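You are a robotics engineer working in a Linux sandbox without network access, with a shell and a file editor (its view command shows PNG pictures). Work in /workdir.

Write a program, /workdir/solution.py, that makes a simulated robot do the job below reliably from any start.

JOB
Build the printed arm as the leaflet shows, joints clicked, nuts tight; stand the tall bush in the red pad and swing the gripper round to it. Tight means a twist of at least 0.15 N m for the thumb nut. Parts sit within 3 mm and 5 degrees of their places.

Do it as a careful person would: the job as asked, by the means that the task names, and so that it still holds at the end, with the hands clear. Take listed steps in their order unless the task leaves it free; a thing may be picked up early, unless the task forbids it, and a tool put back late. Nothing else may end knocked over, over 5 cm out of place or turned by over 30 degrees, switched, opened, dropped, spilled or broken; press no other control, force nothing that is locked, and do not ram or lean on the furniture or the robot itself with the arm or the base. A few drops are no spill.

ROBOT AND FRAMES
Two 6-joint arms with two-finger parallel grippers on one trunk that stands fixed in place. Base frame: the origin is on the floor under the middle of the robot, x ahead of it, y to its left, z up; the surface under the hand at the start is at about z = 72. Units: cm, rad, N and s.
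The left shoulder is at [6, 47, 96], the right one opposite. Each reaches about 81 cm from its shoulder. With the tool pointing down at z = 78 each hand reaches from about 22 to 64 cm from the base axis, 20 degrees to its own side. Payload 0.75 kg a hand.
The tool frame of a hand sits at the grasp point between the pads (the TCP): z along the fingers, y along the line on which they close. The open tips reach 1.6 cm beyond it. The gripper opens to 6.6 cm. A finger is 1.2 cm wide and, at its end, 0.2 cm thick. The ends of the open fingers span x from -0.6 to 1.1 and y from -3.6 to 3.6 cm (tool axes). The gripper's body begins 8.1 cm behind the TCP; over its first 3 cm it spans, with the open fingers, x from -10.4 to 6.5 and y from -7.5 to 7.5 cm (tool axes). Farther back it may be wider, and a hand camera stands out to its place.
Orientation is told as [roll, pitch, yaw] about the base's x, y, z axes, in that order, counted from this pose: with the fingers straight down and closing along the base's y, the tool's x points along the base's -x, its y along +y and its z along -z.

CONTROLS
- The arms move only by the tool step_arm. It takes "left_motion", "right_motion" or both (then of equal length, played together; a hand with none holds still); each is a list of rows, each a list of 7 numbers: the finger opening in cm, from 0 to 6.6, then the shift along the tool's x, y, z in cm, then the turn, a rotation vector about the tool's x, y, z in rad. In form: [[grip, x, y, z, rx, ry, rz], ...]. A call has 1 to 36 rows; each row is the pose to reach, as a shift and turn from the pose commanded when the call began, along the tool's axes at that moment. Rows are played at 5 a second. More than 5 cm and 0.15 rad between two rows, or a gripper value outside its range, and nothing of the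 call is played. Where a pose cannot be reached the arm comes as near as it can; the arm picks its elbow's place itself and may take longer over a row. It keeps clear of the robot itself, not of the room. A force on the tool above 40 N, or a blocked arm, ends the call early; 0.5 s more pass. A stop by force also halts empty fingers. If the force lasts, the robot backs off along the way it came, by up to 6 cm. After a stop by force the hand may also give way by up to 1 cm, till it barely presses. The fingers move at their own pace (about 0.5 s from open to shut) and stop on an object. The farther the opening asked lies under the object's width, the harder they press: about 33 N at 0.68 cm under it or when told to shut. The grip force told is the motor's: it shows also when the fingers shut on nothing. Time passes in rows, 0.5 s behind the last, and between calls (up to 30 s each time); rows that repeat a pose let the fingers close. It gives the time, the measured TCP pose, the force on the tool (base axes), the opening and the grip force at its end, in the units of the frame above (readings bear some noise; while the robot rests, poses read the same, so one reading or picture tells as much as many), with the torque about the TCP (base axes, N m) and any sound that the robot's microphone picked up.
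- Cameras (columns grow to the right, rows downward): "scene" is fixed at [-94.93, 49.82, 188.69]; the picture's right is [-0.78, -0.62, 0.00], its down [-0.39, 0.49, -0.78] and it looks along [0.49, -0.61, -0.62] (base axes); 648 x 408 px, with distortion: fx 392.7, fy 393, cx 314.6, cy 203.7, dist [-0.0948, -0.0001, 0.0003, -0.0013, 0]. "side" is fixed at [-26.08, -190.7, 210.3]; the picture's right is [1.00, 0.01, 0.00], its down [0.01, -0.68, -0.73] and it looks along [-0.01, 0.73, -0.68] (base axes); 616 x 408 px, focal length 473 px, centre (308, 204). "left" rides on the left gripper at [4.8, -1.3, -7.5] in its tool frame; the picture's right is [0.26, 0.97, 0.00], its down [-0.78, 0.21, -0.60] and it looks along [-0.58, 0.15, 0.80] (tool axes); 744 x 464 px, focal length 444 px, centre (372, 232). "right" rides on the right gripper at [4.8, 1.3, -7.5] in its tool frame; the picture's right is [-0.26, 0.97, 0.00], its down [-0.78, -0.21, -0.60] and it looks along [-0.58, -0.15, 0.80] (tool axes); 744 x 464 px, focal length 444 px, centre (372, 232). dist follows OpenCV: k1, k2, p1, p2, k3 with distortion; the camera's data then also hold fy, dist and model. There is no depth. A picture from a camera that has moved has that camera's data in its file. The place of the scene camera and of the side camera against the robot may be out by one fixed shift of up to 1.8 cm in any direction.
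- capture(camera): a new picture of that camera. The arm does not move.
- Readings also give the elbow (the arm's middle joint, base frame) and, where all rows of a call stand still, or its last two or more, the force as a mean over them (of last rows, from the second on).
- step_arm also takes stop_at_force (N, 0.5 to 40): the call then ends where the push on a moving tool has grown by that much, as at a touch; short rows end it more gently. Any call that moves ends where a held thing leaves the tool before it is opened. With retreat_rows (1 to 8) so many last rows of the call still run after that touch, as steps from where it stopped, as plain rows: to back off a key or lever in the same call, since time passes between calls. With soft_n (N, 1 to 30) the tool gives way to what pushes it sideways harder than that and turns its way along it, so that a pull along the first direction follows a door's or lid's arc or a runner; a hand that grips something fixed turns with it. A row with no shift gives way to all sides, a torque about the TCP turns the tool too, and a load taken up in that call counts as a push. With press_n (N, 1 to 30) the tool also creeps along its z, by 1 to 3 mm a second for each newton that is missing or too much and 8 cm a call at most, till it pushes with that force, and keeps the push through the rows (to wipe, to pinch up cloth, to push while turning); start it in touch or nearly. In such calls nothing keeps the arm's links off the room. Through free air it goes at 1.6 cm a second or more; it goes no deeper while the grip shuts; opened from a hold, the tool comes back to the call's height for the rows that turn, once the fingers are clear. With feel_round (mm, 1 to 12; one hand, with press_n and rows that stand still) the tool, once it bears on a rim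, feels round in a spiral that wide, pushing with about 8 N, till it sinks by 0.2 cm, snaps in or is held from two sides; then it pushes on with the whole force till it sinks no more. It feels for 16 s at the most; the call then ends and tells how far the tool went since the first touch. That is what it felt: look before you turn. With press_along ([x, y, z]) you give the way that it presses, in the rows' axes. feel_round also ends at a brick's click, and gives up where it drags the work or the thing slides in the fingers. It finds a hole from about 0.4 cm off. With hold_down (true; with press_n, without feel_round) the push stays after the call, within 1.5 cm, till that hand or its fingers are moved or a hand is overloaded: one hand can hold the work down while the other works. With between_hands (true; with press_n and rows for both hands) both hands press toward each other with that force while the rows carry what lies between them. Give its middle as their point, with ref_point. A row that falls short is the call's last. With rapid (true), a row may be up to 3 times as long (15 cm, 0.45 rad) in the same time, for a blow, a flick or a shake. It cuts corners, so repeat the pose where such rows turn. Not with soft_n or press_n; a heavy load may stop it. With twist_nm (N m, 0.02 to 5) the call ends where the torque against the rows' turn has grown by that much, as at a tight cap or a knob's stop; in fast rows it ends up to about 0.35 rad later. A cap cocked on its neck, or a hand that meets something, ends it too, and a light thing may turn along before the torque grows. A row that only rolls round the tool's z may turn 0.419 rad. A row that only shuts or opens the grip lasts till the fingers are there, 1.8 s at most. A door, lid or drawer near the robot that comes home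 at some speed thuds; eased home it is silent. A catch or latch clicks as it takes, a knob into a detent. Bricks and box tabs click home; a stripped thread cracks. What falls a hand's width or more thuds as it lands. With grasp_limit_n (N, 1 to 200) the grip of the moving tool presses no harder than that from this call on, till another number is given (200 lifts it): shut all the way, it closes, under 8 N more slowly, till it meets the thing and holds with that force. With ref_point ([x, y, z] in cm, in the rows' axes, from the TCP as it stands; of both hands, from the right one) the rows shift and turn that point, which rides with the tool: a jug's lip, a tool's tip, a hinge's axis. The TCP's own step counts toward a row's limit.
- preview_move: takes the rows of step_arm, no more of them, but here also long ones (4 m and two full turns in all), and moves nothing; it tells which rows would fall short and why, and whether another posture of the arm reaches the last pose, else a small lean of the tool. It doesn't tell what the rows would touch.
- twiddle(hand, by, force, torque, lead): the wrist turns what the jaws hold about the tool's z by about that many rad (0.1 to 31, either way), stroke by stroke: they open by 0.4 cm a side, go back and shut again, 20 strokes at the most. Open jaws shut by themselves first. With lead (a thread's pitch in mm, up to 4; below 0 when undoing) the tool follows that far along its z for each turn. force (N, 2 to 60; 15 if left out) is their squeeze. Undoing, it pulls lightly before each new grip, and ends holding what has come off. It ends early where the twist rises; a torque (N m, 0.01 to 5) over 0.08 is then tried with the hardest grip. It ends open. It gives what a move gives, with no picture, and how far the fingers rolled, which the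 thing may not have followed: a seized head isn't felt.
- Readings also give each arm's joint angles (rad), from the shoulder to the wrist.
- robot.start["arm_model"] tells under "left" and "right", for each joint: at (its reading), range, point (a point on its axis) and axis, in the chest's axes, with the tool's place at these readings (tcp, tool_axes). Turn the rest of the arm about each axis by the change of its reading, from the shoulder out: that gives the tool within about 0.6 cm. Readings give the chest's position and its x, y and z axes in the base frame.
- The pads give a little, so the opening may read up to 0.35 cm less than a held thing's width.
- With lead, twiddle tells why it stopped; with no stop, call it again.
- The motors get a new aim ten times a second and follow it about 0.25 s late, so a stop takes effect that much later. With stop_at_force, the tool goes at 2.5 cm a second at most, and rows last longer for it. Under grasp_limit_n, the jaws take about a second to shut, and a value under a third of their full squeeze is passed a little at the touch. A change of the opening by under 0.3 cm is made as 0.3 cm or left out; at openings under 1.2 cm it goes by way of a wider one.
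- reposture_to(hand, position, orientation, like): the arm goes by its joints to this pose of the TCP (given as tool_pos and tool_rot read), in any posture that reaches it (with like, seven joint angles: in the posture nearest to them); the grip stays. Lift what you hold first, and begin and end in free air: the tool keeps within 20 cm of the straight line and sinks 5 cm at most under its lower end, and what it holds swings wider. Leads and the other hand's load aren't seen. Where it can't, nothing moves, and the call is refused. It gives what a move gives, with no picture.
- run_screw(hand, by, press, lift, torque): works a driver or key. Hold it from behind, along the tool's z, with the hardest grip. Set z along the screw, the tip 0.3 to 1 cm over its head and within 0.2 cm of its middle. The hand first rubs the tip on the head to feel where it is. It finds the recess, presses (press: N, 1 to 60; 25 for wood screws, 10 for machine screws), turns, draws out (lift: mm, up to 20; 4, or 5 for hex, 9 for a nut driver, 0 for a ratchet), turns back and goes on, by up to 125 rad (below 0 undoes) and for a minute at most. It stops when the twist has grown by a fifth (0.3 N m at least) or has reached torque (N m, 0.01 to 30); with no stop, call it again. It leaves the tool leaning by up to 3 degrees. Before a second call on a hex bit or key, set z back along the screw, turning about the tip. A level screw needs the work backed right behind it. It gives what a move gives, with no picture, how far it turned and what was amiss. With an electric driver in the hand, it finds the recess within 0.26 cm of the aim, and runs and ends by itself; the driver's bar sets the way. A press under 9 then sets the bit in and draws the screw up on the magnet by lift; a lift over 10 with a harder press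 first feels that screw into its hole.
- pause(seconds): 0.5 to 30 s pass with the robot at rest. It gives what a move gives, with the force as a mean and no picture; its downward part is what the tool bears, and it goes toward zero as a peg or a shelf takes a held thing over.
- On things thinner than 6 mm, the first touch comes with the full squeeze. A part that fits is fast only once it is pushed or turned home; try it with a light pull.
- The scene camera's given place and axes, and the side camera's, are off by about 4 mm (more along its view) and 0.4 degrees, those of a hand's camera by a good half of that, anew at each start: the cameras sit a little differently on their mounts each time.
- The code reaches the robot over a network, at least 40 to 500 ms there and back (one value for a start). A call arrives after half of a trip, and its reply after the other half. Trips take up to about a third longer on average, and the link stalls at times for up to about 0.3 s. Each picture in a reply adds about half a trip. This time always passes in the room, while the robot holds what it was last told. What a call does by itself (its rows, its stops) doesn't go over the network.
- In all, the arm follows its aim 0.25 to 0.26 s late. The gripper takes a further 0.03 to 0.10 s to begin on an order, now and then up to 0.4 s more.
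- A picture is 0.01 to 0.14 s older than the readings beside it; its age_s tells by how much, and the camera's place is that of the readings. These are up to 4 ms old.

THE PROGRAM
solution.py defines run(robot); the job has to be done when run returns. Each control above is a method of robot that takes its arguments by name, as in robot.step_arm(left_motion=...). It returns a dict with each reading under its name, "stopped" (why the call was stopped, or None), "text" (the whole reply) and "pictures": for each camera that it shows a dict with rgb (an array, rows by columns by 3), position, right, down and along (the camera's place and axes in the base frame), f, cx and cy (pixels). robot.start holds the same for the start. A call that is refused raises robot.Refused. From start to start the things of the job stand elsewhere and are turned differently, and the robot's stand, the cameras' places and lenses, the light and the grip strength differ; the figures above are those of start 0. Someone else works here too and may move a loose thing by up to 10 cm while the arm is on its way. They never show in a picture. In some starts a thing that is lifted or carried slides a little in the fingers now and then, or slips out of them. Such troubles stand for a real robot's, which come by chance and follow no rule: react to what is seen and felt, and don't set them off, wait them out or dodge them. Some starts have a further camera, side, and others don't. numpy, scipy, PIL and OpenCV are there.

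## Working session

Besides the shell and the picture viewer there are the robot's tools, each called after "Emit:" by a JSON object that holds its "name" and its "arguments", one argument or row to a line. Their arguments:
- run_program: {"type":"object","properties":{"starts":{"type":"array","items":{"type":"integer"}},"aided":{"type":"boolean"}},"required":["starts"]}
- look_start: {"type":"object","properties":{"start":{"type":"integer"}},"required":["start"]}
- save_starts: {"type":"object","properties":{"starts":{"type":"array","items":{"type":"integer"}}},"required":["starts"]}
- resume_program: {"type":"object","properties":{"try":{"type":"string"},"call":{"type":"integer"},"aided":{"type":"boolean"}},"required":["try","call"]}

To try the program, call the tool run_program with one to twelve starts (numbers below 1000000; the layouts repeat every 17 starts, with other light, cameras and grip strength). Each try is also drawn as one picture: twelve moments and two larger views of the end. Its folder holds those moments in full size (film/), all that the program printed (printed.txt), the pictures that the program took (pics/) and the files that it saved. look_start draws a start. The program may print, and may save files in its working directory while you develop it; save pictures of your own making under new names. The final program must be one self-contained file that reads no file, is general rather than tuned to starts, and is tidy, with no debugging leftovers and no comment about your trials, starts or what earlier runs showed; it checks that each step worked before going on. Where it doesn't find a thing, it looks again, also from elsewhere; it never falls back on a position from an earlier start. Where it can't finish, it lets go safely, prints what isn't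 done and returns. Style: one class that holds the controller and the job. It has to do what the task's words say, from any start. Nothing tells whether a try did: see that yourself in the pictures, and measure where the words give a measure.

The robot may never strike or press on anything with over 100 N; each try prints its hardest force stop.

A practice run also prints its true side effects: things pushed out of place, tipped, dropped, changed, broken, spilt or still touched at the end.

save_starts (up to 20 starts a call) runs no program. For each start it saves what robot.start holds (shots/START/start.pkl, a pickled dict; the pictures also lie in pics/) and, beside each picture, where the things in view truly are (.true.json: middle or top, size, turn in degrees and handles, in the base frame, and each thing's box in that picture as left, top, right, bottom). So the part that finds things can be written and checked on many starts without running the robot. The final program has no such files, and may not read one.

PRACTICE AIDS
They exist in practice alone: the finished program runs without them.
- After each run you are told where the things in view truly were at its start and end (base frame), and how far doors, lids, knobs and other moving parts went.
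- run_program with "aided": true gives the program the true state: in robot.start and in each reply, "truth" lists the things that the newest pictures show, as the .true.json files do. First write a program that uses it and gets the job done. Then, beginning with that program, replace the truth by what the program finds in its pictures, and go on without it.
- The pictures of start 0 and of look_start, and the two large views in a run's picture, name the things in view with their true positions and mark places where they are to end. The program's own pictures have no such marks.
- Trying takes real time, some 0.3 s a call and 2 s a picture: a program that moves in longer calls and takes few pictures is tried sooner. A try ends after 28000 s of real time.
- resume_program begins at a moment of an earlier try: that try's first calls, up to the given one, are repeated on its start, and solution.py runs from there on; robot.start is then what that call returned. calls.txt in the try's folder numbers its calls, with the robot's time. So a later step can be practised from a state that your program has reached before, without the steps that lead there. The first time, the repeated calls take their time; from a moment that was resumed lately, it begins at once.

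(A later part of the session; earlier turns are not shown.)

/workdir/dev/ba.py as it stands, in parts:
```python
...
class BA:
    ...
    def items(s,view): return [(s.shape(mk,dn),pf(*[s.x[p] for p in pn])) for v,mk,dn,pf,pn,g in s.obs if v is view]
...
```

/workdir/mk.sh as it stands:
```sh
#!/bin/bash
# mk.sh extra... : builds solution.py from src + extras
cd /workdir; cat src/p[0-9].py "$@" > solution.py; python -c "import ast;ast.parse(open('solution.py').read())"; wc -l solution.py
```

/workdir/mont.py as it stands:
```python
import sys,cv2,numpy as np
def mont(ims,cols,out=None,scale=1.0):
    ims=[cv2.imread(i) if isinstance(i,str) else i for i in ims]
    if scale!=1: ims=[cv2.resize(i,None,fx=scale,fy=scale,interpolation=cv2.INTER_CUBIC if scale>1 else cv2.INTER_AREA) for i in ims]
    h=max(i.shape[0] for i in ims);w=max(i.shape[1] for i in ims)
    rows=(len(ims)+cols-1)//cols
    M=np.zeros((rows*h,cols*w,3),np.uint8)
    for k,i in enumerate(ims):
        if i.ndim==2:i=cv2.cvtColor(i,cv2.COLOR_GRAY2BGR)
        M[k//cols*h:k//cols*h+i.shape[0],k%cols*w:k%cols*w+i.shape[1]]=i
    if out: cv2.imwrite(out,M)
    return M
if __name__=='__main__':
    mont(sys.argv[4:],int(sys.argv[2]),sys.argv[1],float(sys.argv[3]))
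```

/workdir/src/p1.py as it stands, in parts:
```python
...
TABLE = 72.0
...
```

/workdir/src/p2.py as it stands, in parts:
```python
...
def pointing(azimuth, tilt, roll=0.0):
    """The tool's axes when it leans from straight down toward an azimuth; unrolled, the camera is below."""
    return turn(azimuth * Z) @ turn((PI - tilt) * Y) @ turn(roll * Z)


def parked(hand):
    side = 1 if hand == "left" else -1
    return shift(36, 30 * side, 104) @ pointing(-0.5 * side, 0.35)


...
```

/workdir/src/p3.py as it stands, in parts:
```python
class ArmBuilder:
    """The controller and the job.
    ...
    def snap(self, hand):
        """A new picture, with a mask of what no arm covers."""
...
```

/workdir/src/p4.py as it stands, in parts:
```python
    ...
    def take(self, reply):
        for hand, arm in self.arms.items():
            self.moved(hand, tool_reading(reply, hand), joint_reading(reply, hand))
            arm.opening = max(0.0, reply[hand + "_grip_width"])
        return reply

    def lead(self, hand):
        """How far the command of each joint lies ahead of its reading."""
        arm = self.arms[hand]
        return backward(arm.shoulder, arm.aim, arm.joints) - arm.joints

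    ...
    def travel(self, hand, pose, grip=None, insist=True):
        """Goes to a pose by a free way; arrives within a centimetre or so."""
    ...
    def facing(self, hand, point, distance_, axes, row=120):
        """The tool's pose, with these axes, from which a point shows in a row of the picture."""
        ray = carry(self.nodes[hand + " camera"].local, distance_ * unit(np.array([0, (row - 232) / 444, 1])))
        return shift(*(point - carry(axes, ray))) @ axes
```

View /workdir/v/a.png

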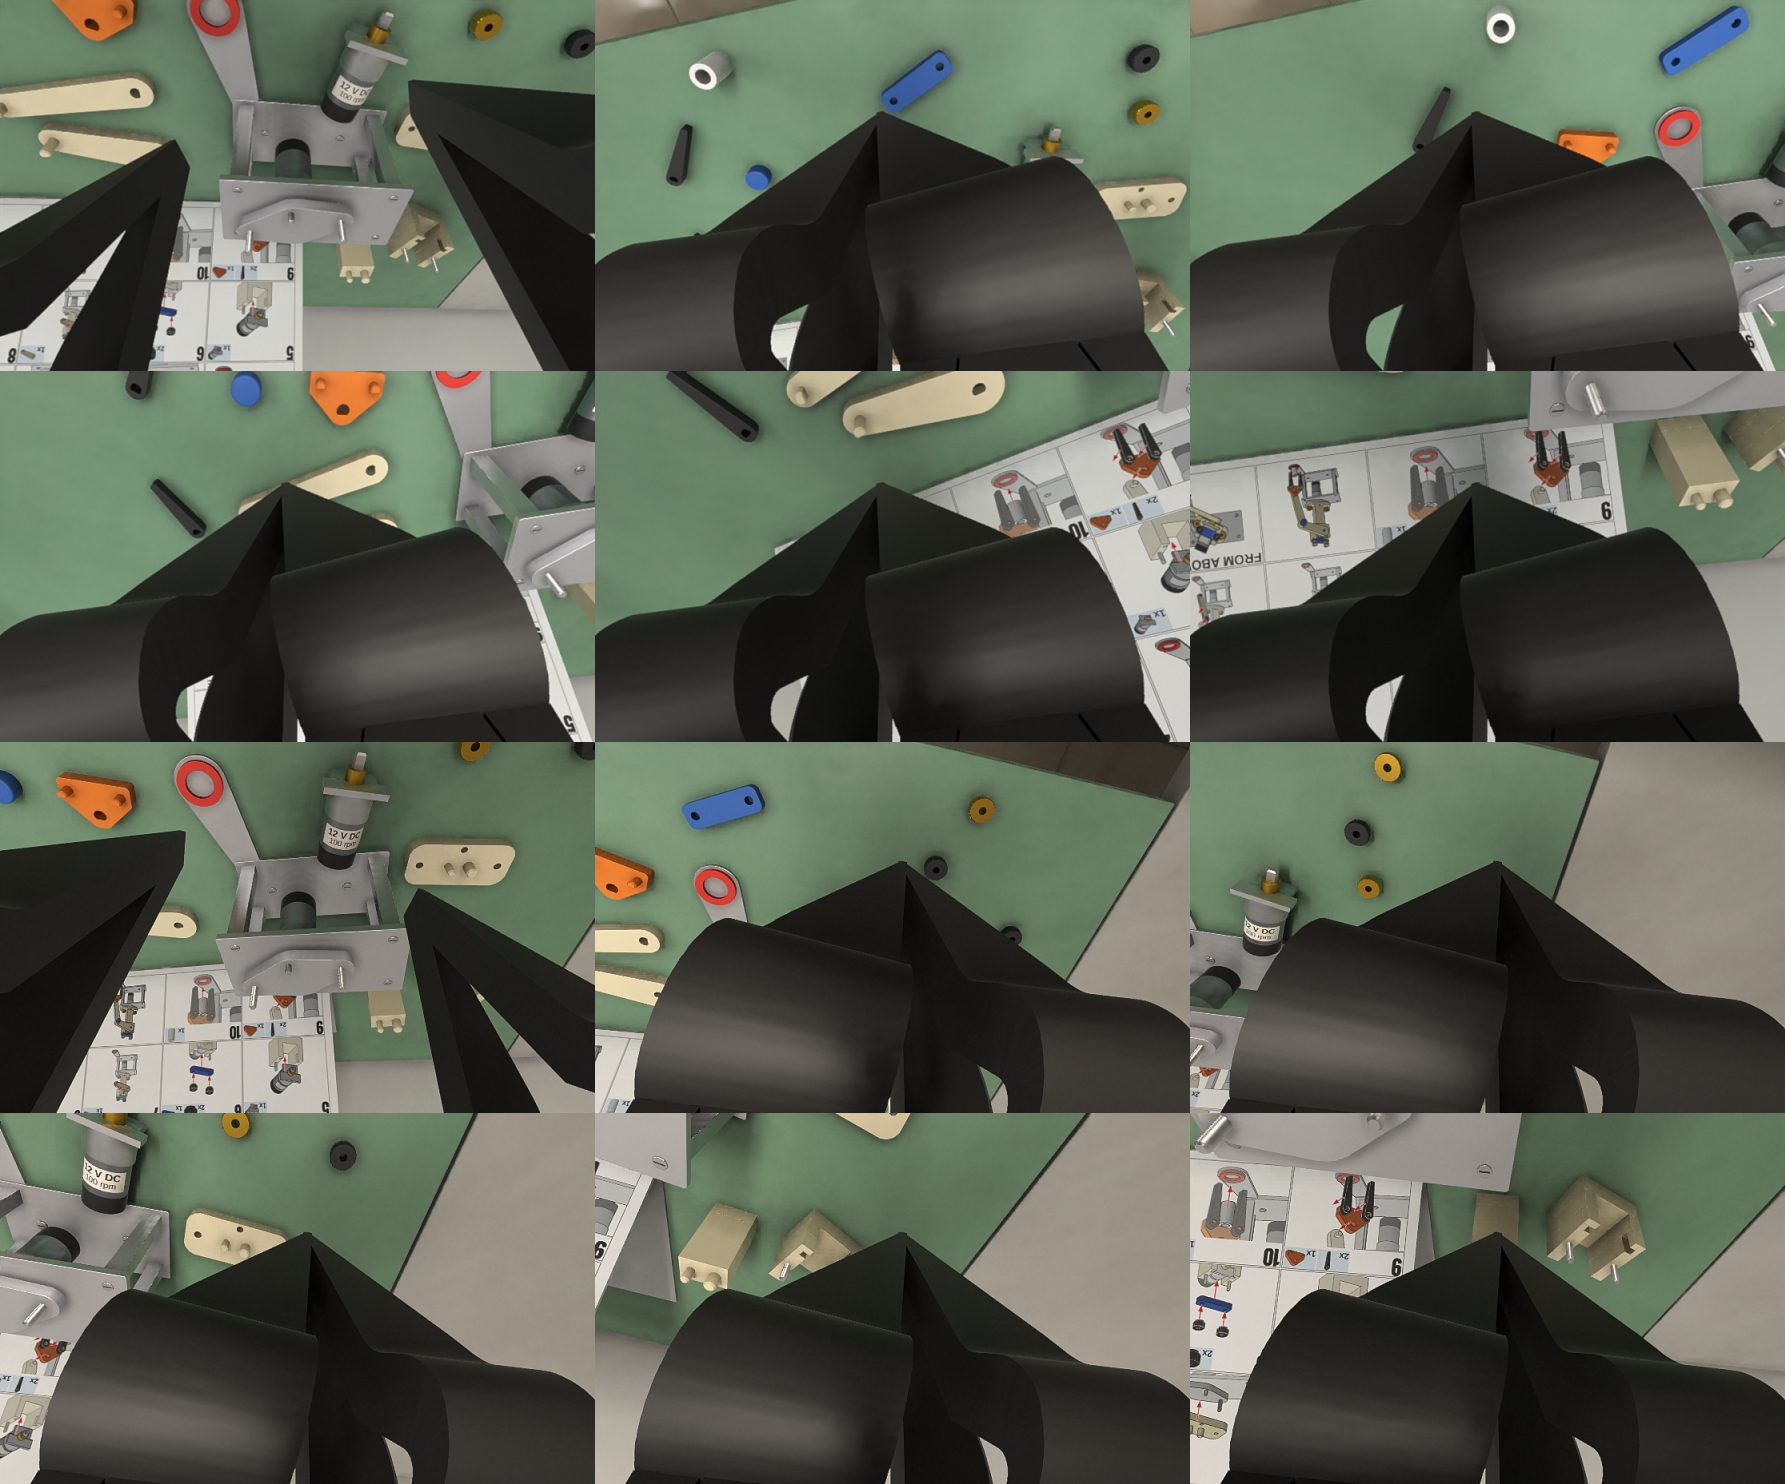

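```bash
cd /workdir; cat > dev/e10.py <<'E'

def run(robot):
    import pickle,time
    b=ArmBuilder(robot); log=[]
    for hand,side in (("right",-1),("left",1)):
        r=robot.reposture_to(hand=hand,position=robot.start[hand+"_tool_pos"],orientation=robot.start[hand+"_tool_rot"],like=robot.start[hand+"_joint angles"])
        b.take(r); open('texts.txt','a').write(r['text']+'\n')
        for x,y,az,tilt in ((44,3,0.3,0.1),(33,8,0,-0.1),(33,26,0,-0.1),(48,28,0,0),(50,16,0,0.05),(60,14,0.6,0.15)):
            pose=b.facing(hand,np.array([x,side*y,TABLE]),36,pointing(-side*az,tilt))
            b.travel(hand,pose)
            r=robot.pause(seconds=0.5); b.take(r)
            v=b.snap(hand); log.append((hand,b.arms[hand].opening,{h:a.joints for h,a in b.arms.items()},b.lead(hand),{k:v for k,v in r.items() if k!='pictures'}))
        b.travel(hand,parked(hand))
    pickle.dump((robot.start,log),open('log.pkl','wb'))
E
./mk.sh dev/e10.py
```

```text
1015 solution.py
```

Emit:
{"name": "run_program", "arguments": {
  "starts": [24,25,26,27,28,29,30,31,32,33]
}}

```text
start 24: the program ran to its end; ended at 44 s after 40 calls; force stops 0; side effects: none; picture: runs/010_start24/film.png
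truly, at the start (base frame, cm): arm foot middle [51.2, 11.6, 73.2], turned -100.0 degrees; gear motor middle [37.9, 9.5, 73.9], turned -87.0 degrees; motor clamp middle [39.3, -8.1, 72.5], turned -82.0 degrees; tall bush middle [49.7, -9.8, 73.8], turned -76.0 degrees; arm column middle [61.2, 19.2, 76.6], turned -87.0 degrees; shoulder bracket middle [71.1, 14.3, 75.6], turned -122.0 degrees; upper arm middle [60.5, -16.9, 73.6], turned -93.0 degrees; forearm middle [53.9, -28.1, 73.2], turned 4.0 degrees; elbow cap middle [51.9, -14.9, 72.7], turned -83.0 degrees; gripper body middle [45.1, -18.9, 73.2], turned -98.0 degrees; gripper finger middle [41.2, -27.0, 72.6], turned -79.0 degrees; gripper finger middle [45.6, -35.3, 72.6], turned -71.0 degrees; thumb nut middle [34.6, 20.9, 72.7], turned 164.0 degrees; thumb nut middle [37.6, 15.3, 72.7], turned 157.0 degrees; thumb nut middle [48.1, 22.5, 72.7], turned -159.0 degrees; thumb nut middle [42.6, 23.9, 72.7], turned 178.0 degrees
truly, at the end (base frame, cm): arm foot middle [51.2, 11.6, 73.2], turned -100.0 degrees; gear motor middle [37.9, 9.5, 73.9], turned -87.0 degrees; motor clamp middle [39.3, -8.1, 72.5], turned -82.0 degrees; tall bush middle [49.7, -9.8, 73.8], turned -76.0 degrees; arm column middle [61.2, 19.2, 76.6], turned -87.0 degrees; shoulder bracket middle [71.1, 14.3, 75.6], turned -122.0 degrees; upper arm middle [60.5, -16.9, 73.6], turned -93.0 degrees; forearm middle [53.9, -28.1, 73.2], turned 4.0 degrees; elbow cap middle [51.9, -14.9, 72.7], turned -83.0 degrees; gripper body middle [45.1, -18.9, 73.2], turned -98.0 degrees; gripper finger middle [41.2, -27.0, 72.6], turned -79.0 degrees; gripper finger middle [45.6, -35.3, 72.6], turned -71.0 degrees; thumb nut middle [34.6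, 20.9, 72.7], turned 164.0 degrees; thumb nut middle [37.6, 15.3, 72.7], turned 157.0 degrees; thumb nut middle [48.1, 22.5, 72.7], turned -159.0 degrees; thumb nut middle [42.6, 23.9, 72.7], turned 178.0 degrees

start 25: the program ran to its end; ended at 49 s after 40 calls; force stops 0; side effects: none; picture: runs/010_start25/film.png
truly, at the start (base frame, cm): arm foot middle [57.6, 22.1, 73.2], turned -85.0 degrees; gear motor middle [43.8, 4.4, 73.9], turned -82.0 degrees; motor clamp middle [32.7, 3.4, 72.5], turned -105.0 degrees; tall bush middle [41.0, -16.9, 73.8], turned -67.0 degrees; arm column middle [44.7, 12.4, 76.6], turned -64.0 degrees; shoulder bracket middle [67.2, 21.6, 75.6], turned -124.0 degrees; upper arm middle [55.9, -16.7, 73.6], turned -85.0 degrees; forearm middle [48.8, -25.6, 73.2], turned -12.0 degrees; elbow cap middle [29.9, -19.5, 72.7], turned -67.0 degrees; gripper body middle [34.2, -8.9, 73.2], turned -80.0 degrees; gripper finger middle [36.1, -28.2, 72.6], turned -89.0 degrees; gripper finger middle [35.7, -34.6, 72.6], turned -75.0 degrees; thumb nut middle [39.1, 26.5, 72.7], turned 145.0 degrees; thumb nut middle [39.1, 17.7, 72.7], turned 149.0 degrees; thumb nut middle [43.5, 20.3, 72.7], turned -177.0 degrees; thumb nut middle [33.1, 19.1, 72.7], turned 171.0 degrees
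truly, at the end (base frame, cm): arm foot middle [57.6, 22.1, 73.2], turned -85.0 degrees; gear motor middle [43.8, 4.4, 73.9], turned -82.0 degrees; motor clamp middle [32.7, 3.4, 72.5], turned -105.0 degrees; tall bush middle [41.0, -16.9, 73.8], turned -67.0 degrees; arm column middle [44.7, 12.4, 76.6], turned -64.0 degrees; shoulder bracket middle [67.2, 21.6, 75.6], turned -124.0 degrees; upper arm middle [55.9, -16.7, 73.6], turned -85.0 degrees; forearm middle [48.8, -25.6, 73.2], turned -12.0 degrees; elbow cap middle [29.9, -19.5, 72.7], turned -67.0 degrees; gripper body middle [34.2, -8.9, 73.2], turned -80.0 degrees; gripper finger middle [36.1, -28.2, 72.6], turned -89.0 degrees; gripper finger middle [35.7, -34.6, 72.6], turned -75.0 degrees; thumb nut middle [39.1, 26.5, 72.7], turned 145.0 degrees; thumb nut middle [39.1, 17.7, 72.7], turned 149.0 degrees; thumb nut middle [43.5, 20.3, 72.7], turned -177.0 degrees; thumb nut middle [33.1, 19.1, 72.7], turned 171.0 degrees

start 26: the program ran to its end; ended at 59 s after 40 calls; force stops 0; side effects: none; picture: runs/010_start26/film.png
truly, at the start (base frame, cm): arm foot middle [53.7, 15.3, 73.2], turned -90.0 degrees; gear motor middle [41.9, 12.6, 73.9], turned -96.0 degrees; motor clamp middle [42.2, 3.4, 72.5], turned -89.0 degrees; tall bush middle [44.9, -17.8, 73.8], turned -84.0 degrees; arm column middle [47.9, 5.2, 76.6], turned -71.0 degrees; shoulder bracket middle [62.7, 23.9, 75.6], turned -63.0 degrees; upper arm middle [68.6, -23.0, 73.6], turned -91.0 degrees; forearm middle [55.6, -19.1, 73.2], turned -28.0 degrees; elbow cap middle [33.9, -15.9, 72.7], turned -95.0 degrees; gripper body middle [36.5, -8.7, 73.2], turned -116.0 degrees; gripper finger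 middle [42.3, -26.6, 72.6], turned -90.0 degrees; gripper finger middle [56.7, -34.4, 72.6], turned -109.0 degrees; thumb nut middle [49.5, 24.7, 72.7], turned -171.0 degrees; thumb nut middle [47.6, 19.2, 72.7], turned 165.0 degrees; thumb nut middle [44.3, 27.5, 72.7], turned -177.0 degrees; thumb nut middle [36.7, 21.6, 72.7], turned 170.0 degrees
truly, at the end (base frame, cm): arm foot middle [53.7, 15.3, 73.2], turned -90.0 degrees; gear motor middle [41.9, 12.6, 73.9], turned -96.0 degrees; motor clamp middle [42.2, 3.4, 72.5], turned -89.0 degrees; tall bush middle [44.9, -17.8, 73.8], turned -84.0 degrees; arm column middle [47.9, 5.2, 76.6], turned -71.0 degrees; shoulder bracket middle [62.7, 23.9, 75.6], turned -63.0 degrees; upper arm middle [68.6, -23.0, 73.6], turned -91.0 degrees; forearm middle [55.6, -19.1, 73.2], turned -28.0 degrees; gripper body middle [36.5, -8.7, 73.2], turned -116.0 degrees; gripper finger middle [42.3, -26.6, 72.6], turned -90.0 degrees; gripper finger middle [56.7, -34.4, 72.6], turned -109.0 degrees; thumb nut middle [47.6, 19.2, 72.7], turned 165.0 degrees; thumb nut middle [44.3, 27.5, 72.7], turned -177.0 degrees; waist hub middle [57.5, 0.5, 83.7], turned to -0.0 degrees (shut 0.0, open -75.0)
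truly, parts that move: waist hub turns from 0 (shut) to -75 (open) degrees: -0 at the start, -0 to -0 on the way, -0 at the end

start 27: the program ran to its end; ended at 51 s after 40 calls; force stops 0; side effects: none; picture: runs/010_start27/film.png
truly, at the start (base frame, cm): arm foot middle [46.4, 24.4, 73.2], turned -88.0 degrees; gear motor middle [44.1, 9.7, 73.9], turned -60.0 degrees; motor clamp middle [32.5, -2.6, 72.5], turned -114.0 degrees; tall bush middle [31.4, -21.0, 73.8], turned -92.0 degrees; arm column middle [62.7, 15.2, 76.6], turned -80.0 degrees; shoulder bracket middle [55.9, 22.9, 75.6], turned -104.0 degrees; upper arm middle [58.2, -22.0, 73.6], turned -84.0 degrees; forearm middle [48.2, -25.6, 73.2], turned -3.0 degrees; gripper body middle [40.3, -18.5, 73.2], turned -126.0 degrees; gripper finger middle [34.4, -26.9, 72.6], turned -104.0 degrees; gripper finger middle [31.1, -32.9, 72.6], turned -98.0 degrees; thumb nut middle [39.8, 21.0, 72.7], turned -165.0 degrees; thumb nut middle [34.1, 27.9, 72.7], turned -177.0 degrees; waist hub middle [52.5, 0.5, 83.7], turned to -0.0 degrees (shut 0.0, open -75.0)
truly, at the end (base frame, cm): arm foot middle [46.4, 24.4, 73.2], turned -88.0 degrees; gear motor middle [44.1, 9.7, 73.9], turned -60.0 degrees; motor clamp middle [32.5, -2.6, 72.5], turned -114.0 degrees; tall bush middle [31.4, -21.0, 73.8], turned -92.0 degrees; arm column middle [62.7, 15.2, 76.6], turned -80.0 degrees; shoulder bracket middle [55.9, 22.9, 75.6], turned -104.0 degrees; upper arm middle [58.2, -22.0, 73.6], turned -84.0 degrees; forearm middle [48.2, -25.6, 73.2], turned -3.0 degrees; gripper body middle [40.3, -18.5, 73.2], turned -126.0 degrees; gripper finger middle [34.4, -26.9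, 72.6], turned -104.0 degrees; gripper finger middle [31.1, -32.9, 72.6], turned -98.0 degrees; waist hub middle [52.5, 0.5, 83.7], turned to -0.0 degrees (shut 0.0, open -75.0)
truly, parts that move: waist hub turns from 0 (shut) to -75 (open) degrees: -0 at the start, -0 to -0 on the way, -0 at the end

start 28: the program ran to its end; ended at 52 s after 40 calls; force stops 0; side effects: none; picture: runs/010_start28/film.png
truly, at the start (base frame, cm): arm foot middle [51.1, 24.7, 73.2], turned -90.0 degrees; gear motor middle [39.7, 10.9, 73.9], turned -79.0 degrees; motor clamp middle [41.2, -1.1, 72.5], turned -89.0 degrees; tall bush middle [46.3, -15.9, 73.8], turned -118.0 degrees; arm column middle [58.5, 20.4, 76.6], turned -107.0 degrees; shoulder bracket middle [74.5, 20.6, 75.6], turned -86.0 degrees; upper arm middle [61.5, -27.9, 73.6], turned -79.0 degrees; forearm middle [53.8, -25.5, 73.2], turned -12.0 degrees; elbow cap middle [37.7, -17.0, 72.7], turned -106.0 degrees; gripper body middle [37.2, -9.7, 73.2], turned -68.0 degrees; gripper finger middle [37.4, -27.8, 72.6], turned -98.0 degrees; gripper finger middle [43.0, -34.3, 72.6], turned -114.0 degrees; thumb nut middle [44.1, 29.3, 72.7], turned -159.0 degrees; thumb nut middle [52.2, 9.9, 72.7], turned 159.0 degrees; thumb nut middle [38.8, 30.2, 72.7], turned 179.0 degrees; thumb nut middle [42.9, 23.6, 72.7], turned -180.0 degrees
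truly, at the end (base frame, cm): arm foot middle [51.1, 24.7, 73.2], turned -90.0 degrees; gear motor middle [39.7, 10.9, 73.9], turned -79.0 degrees; motor clamp middle [41.2, -1.1, 72.5], turned -89.0 degrees; tall bush middle [46.3, -15.9, 73.8], turned -118.0 degrees; arm column middle [58.5, 20.4, 76.6], turned -107.0 degrees; shoulder bracket middle [74.5, 20.6, 75.6], turned -86.0 degrees; upper arm middle [61.5, -27.9, 73.6], turned -79.0 degrees; forearm middle [53.8, -25.5, 73.2], turned -12.0 degrees; gripper body middle [37.2, -9.7, 73.2], turned -68.0 degrees; gripper finger middle [37.4, -27.8, 72.6], turned -98.0 degrees; gripper finger middle [43.0, -34.3, 72.6], turned -114.0 degrees; thumb nut middle [44.1, 29.3, 72.7], turned -159.0 degrees; thumb nut middle [52.2, 9.9, 72.7], turned 159.0 degrees; thumb nut middle [38.8, 30.2, 72.7], turned 179.0 degrees; thumb nut middle [42.9, 23.6, 72.7], turned -180.0 degrees; waist hub middle [57.5, 0.5, 83.7], turned to -0.0 degrees (shut 0.0, open -75.0)
truly, parts that move: waist hub turns from 0 (shut) to -75 (open) degrees: -0 at the start, -0 to -0 on the way, -0 at the end

start 29: the program ran to its end; ended at 52 s after 40 calls; force stops 0; side effects: none; picture: runs/010_start29/film.png
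truly, at the start (base frame, cm): arm foot middle [45.9, 12.0, 73.2], turned -96.0 degrees; gear motor middle [43.7, 1.2, 73.9], turned -72.0 degrees; motor clamp middle [30.0, -4.6, 72.5], turned -85.0 degrees; tall bush middle [28.1, -15.2, 73.8], turned -85.0 degrees; arm column middle [66.2, 12.1, 76.6], turned -91.0 degrees; shoulder bracket middle [59.0, 25.7, 75.6], turned -88.0 degrees; upper arm middle [55.2, -26.8, 73.6], turned -89.0 degrees; forearm middle [49.1, -24.5, 73.2], turned -8.0 degrees; elbow cap middle [41.6, -10.1, 72.7], turned -117.0 degrees; gripper body middle [39.4, -18.0, 73.2], turned -93.0 degrees; gripper finger middle [40.1, -27.8, 72.6], turned -78.0 degrees; gripper finger middle [33.5, -34.1, 72.6], turned -65.0 degrees; thumb nut middle [33.2, 13.5, 72.7], turned -148.0 degrees; thumb nut middle [29.7, 6.8, 72.7], turned -179.0 degrees; thumb nut middle [40.5, 20.3, 72.7], turned -161.0 degrees; thumb nut middle [38.2, 8.4, 72.7], turned -165.0 degrees
truly, at the end (base frame, cm): arm foot middle [45.9, 12.0, 73.2], turned -96.0 degrees; gear motor middle [43.7, 1.2, 73.9], turned -72.0 degrees; motor clamp middle [30.0, -4.6, 72.5], turned -85.0 degrees; tall bush middle [28.1, -15.2, 73.8], turned -85.0 degrees; arm column middle [66.2, 12.1, 76.6], turned -91.0 degrees; shoulder bracket middle [59.0, 25.7, 75.6], turned -88.0 degrees; upper arm middle [55.2, -26.8, 73.6], turned -89.0 degrees; forearm middle [49.1, -24.5, 73.2], turned -8.0 degrees; elbow cap middle [41.6, -10.1, 72.7], turned -117.0 degrees; gripper body middle [39.4, -18.0, 73.2], turned -93.0 degrees; gripper finger middle [40.1, -27.8, 72.6], turned -78.0 degrees; gripper finger middle [33.5, -34.1, 72.6], turned -65.0 degrees; thumb nut middle [33.2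, 13.5, 72.7], turned -148.0 degrees; thumb nut middle [29.7, 6.8, 72.7], turned -179.0 degrees; thumb nut middle [40.5, 20.3, 72.7], turned -161.0 degrees; thumb nut middle [38.2, 8.4, 72.7], turned -165.0 degrees

start 30: the program ran to its end; ended at 45 s after 40 calls; force stops 0; side effects: none; picture: runs/010_start30/film.png
truly, at the start (base frame, cm): arm foot middle [50.5, 19.3, 73.2], turned -94.0 degrees; gear motor middle [37.4, 9.0, 73.9], turned -85.0 degrees; motor clamp middle [28.6, -0.4, 72.5], turned -74.0 degrees; tall bush middle [29.5, -15.3, 73.8], turned -72.0 degrees; arm column middle [56.9, 16.0, 76.6], turned -109.0 degrees; shoulder bracket middle [65.1, 24.2, 75.6], turned -72.0 degrees; upper arm middle [56.2, -19.9, 73.6], turned -89.0 degrees; forearm middle [49.0, -25.2, 73.2], turned -1.0 degrees; elbow cap middle [45.5, -11.1, 72.7], turned -76.0 degrees; gripper body middle [40.2, -19.5, 73.2], turned -55.0 degrees; gripper finger middle [40.9, -27.4, 72.6], turned -98.0 degrees; gripper finger middle [31.9, -30.7, 72.6], turned -107.0 degrees; thumb nut middle [45.1, 24.5, 72.7], turned -178.0 degrees; thumb nut middle [41.9, 19.5, 72.7], turned -150.0 degrees; thumb nut middle [33.6, 27.3, 72.7], turned 160.0 degrees; thumb nut middle [28.7, 21.9, 72.7], turned -147.0 degrees
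truly, at the end (base frame, cm): arm foot middle [50.5, 19.3, 73.2], turned -94.0 degrees; gear motor middle [37.4, 9.0, 73.9], turned -85.0 degrees; motor clamp middle [28.6, -0.4, 72.5], turned -74.0 degrees; tall bush middle [29.5, -15.3, 73.8], turned -72.0 degrees; arm column middle [56.9, 16.0, 76.6], turned -109.0 degrees; shoulder bracket middle [65.1, 24.2, 75.6], turned -72.0 degrees; upper arm middle [56.2, -19.9, 73.6], turned -89.0 degrees; forearm middle [49.0, -25.2, 73.2], turned -1.0 degrees; elbow cap middle [45.5, -11.1, 72.7], turned -76.0 degrees; gripper body middle [40.2, -19.5, 73.2], turned -55.0 degrees; gripper finger middle [40.9, -27.4, 72.6], turned -98.0 degrees; gripper finger middle [31.9, -30.7, 72.6], turned -107.0 degrees; thumb nut middle [45.1, 24.5, 72.7], turned -178.0 degrees; thumb nut middle [41.9, 19.5, 72.7], turned -150.0 degrees; thumb nut middle [33.6, 27.3, 72.7], turned 160.0 degrees; thumb nut middle [28.7, 21.9, 72.7], turned -147.0 degrees

start 31: the program ran to its end; ended at 56 s after 40 calls; force stops 0; side effects: none; picture: runs/010_start31/film.png
truly, at the start (base frame, cm): arm foot middle [49.4, 20.6, 73.2], turned -77.0 degrees; gear motor middle [35.9, 7.8, 73.9], turned -104.0 degrees; motor clamp middle [47.3, 0.3, 72.5], turned -93.0 degrees; tall bush middle [34.2, -24.9, 73.8], turned -85.0 degrees; arm column middle [56.3, 10.5, 76.6], turned -111.0 degrees; shoulder bracket middle [67.6, 9.6, 75.6], turned -56.0 degrees; upper arm middle [55.6, -26.9, 73.6], turned -91.0 degrees; forearm middle [48.6, -34.0, 73.2], turned -6.0 degrees; elbow cap middle [31.5, -20.9, 72.7], turned -92.0 degrees; gripper body middle [48.8, -15.6, 73.2], turned -86.0 degrees; gripper finger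 middle [39.2, -31.0, 72.6], turned -118.0 degrees; gripper finger middle [46.9, -23.8, 72.6], turned -89.0 degrees; thumb nut middle [40.0, 22.2, 72.7], turned 156.0 degrees; thumb nut middle [45.8, 8.8, 72.7], turned 165.0 degrees; thumb nut middle [34.6, 24.4, 72.7], turned -147.0 degrees; thumb nut middle [32.8, 14.9, 72.7], turned 163.0 degrees
truly, at the end (base frame, cm): arm foot middle [49.4, 20.6, 73.2], turned -77.0 degrees; gear motor middle [35.9, 7.8, 73.9], turned -104.0 degrees; motor clamp middle [47.3, 0.3, 72.5], turned -93.0 degrees; tall bush middle [34.2, -24.9, 73.8], turned -85.0 degrees; arm column middle [56.3, 10.5, 76.6], turned -111.0 degrees; shoulder bracket middle [67.6, 9.6, 75.6], turned -56.0 degrees; upper arm middle [55.6, -26.9, 73.6], turned -91.0 degrees; forearm middle [48.6, -34.0, 73.2], turned -6.0 degrees; gripper body middle [48.8, -15.6, 73.2], turned -86.0 degrees; gripper finger middle [39.2, -31.0, 72.6], turned -118.0 degrees; gripper finger middle [46.9, -23.8, 72.6], turned -89.0 degrees; thumb nut middle [45.8, 8.8, 72.7], turned 165.0 degrees; waist hub middle [52.5, -4.5, 83.7], turned to -0.0 degrees (shut 0.0, open -75.0); arm leaflet middle [74.0, -31.2, 85.3], turned -93.0 degrees
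truly, parts that move: waist hub turns from 0 (shut) to -75 (open) degrees: -0 at the start, -0 to -0 on the way, -0 at the end

start 32: the program ran to its end; ended at 45 s after 40 calls; force stops 0; side effects: none; picture: runs/010_start32/film.png
truly, at the start (base frame, cm): arm foot middle [50.4, 15.3, 73.2], turned -79.0 degrees; gear motor middle [39.6, 10.9, 73.9], turned -80.0 degrees; motor clamp middle [35.4, -6.5, 72.5], turned -99.0 degrees; tall bush middle [32.5, -28.0, 73.8], turned -72.0 degrees; arm column middle [62.0, 7.8, 76.6], turned -60.0 degrees; shoulder bracket middle [63.1, 19.0, 75.6], turned -56.0 degrees; upper arm middle [56.3, -16.6, 73.6], turned -83.0 degrees; forearm middle [50.1, -17.3, 73.2], turned -1.0 degrees; elbow cap middle [34.1, -15.9, 72.7], turned -109.0 degrees; gripper body middle [42.1, -14.6, 73.2], turned -68.0 degrees; gripper finger middle [40.3, -25.6, 72.6], turned -123.0 degrees; gripper finger middle [39.1, -36.0, 72.6], turned -54.0 degrees; thumb nut middle [46.1, 26.2, 72.7], turned -156.0 degrees; thumb nut middle [34.6, 29.6, 72.7], turned 159.0 degrees; waist hub middle [52.5, 0.5, 83.7], turned to -0.0 degrees (shut 0.0, open -75.0)
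truly, at the end (base frame, cm): arm foot middle [50.4, 15.3, 73.2], turned -79.0 degrees; gear motor middle [39.6, 10.9, 73.9], turned -80.0 degrees; motor clamp middle [35.4, -6.5, 72.5], turned -99.0 degrees; tall bush middle [32.5, -28.0, 73.8], turned -72.0 degrees; arm column middle [62.0, 7.8, 76.6], turned -60.0 degrees; shoulder bracket middle [63.1, 19.0, 75.6], turned -56.0 degrees; upper arm middle [56.3, -16.6, 73.6], turned -83.0 degrees; forearm middle [50.1, -17.3, 73.2], turned -1.0 degrees; elbow cap middle [34.1, -15.9, 72.7], turned -109.0 degrees; gripper body middle [42.1, -14.6, 73.2], turned -68.0 degrees; gripper finger middle [40.3, -25.6, 72.6], turned -123.0 degrees; gripper finger middle [39.1, -36.0, 72.6], turned -54.0 degrees; thumb nut middle [46.1, 26.2, 72.7], turned -156.0 degrees; thumb nut middle [34.6, 29.6, 72.7], turned 159.0 degrees; waist hub middle [52.5, 0.5, 83.7], turned to -0.0 degrees (shut 0.0, open -75.0)
truly, parts that move: waist hub turns from 0 (shut) to -75 (open) degrees: -0 at the start, -0 to -0 on the way, -0 at the end

start 33: the program ran to its end; ended at 49 s after 40 calls; force stops 0; side effects: none; picture: runs/010_start33/film.png
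truly, at the start (base frame, cm): arm foot middle [55.7, 15.3, 73.2], turned -64.0 degrees; gear motor middle [38.2, 9.1, 73.9], turned -92.0 degrees; motor clamp middle [43.5, -5.0, 72.5], turned -65.0 degrees; tall bush middle [38.6, -24.8, 73.8], turned -91.0 degrees; arm column middle [67.2, -2.2, 76.6], turned -127.0 degrees; shoulder bracket middle [69.8, 11.2, 75.6], turned -93.0 degrees; upper arm middle [57.9, -30.5, 73.6], turned -83.0 degrees; forearm middle [48.9, -30.2, 73.2], turned -11.0 degrees; elbow cap middle [41.1, -19.6, 72.7], turned -65.0 degrees; gripper body middle [54.2, -15.9, 73.2], turned -82.0 degrees; gripper finger middle [37.5, -32.5, 72.6], turned -91.0 degrees; gripper finger middle [33.6, -36.6, 72.6], turned -98.0 degrees; thumb nut middle [38.1, 22.4, 72.7], turned -167.0 degrees; thumb nut middle [45.8, 15.7, 72.7], turned 159.0 degrees; thumb nut middle [43.5, 23.3, 72.7], turned -145.0 degrees; thumb nut middle [39.7, 17.7, 72.7], turned -165.0 degrees
truly, at the end (base frame, cm): arm foot middle [55.7, 15.3, 73.2], turned -64.0 degrees; gear motor middle [38.2, 9.1, 73.9], turned -92.0 degrees; motor clamp middle [43.5, -5.0, 72.5], turned -65.0 degrees; tall bush middle [38.6, -24.8, 73.8], turned -91.0 degrees; arm column middle [67.2, -2.2, 76.6], turned -127.0 degrees; shoulder bracket middle [69.8, 11.2, 75.6], turned -93.0 degrees; upper arm middle [57.9, -30.5, 73.6], turned -83.0 degrees; forearm middle [48.9, -30.2, 73.2], turned -11.0 degrees; elbow cap middle [41.1, -19.6, 72.7], turned -65.0 degrees; gripper body middle [54.2, -15.9, 73.2], turned -82.0 degrees; gripper finger middle [37.5, -32.5, 72.6], turned -91.0 degrees; gripper finger middle [33.6, -36.6, 72.6], turned -98.0 degrees; thumb nut middle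 [38.1, 22.4, 72.7], turned -167.0 degrees; thumb nut middle [45.8, 15.7, 72.7], turned 159.0 degrees; thumb nut middle [43.5, 23.3, 72.7], turned -145.0 degrees; thumb nut middle [39.7, 17.7, 72.7], turned -165.0 degrees
```

```bash
cd /workdir; python mont.py v/a.png 3 0.8 $(ls runs/010_start33/pics/0*_{right,left}.png | grep -v 000_); head -5 runs/010_start33/texts.txt; head -3 runs/010_start33/calls.txt
```

```text
t: 1.1
left_tool_pos: [33.62, 10.81, 102.3]
left_tool_rot: [0.012, 0.011, -0.003]
left_force: [-0.8, 1.8, 0.1]
left_moment: [0.01, -0.1, 0.01]
1 1.1 s reposture_to
2 3.2 s step_arm
3 4.4 s pause
```

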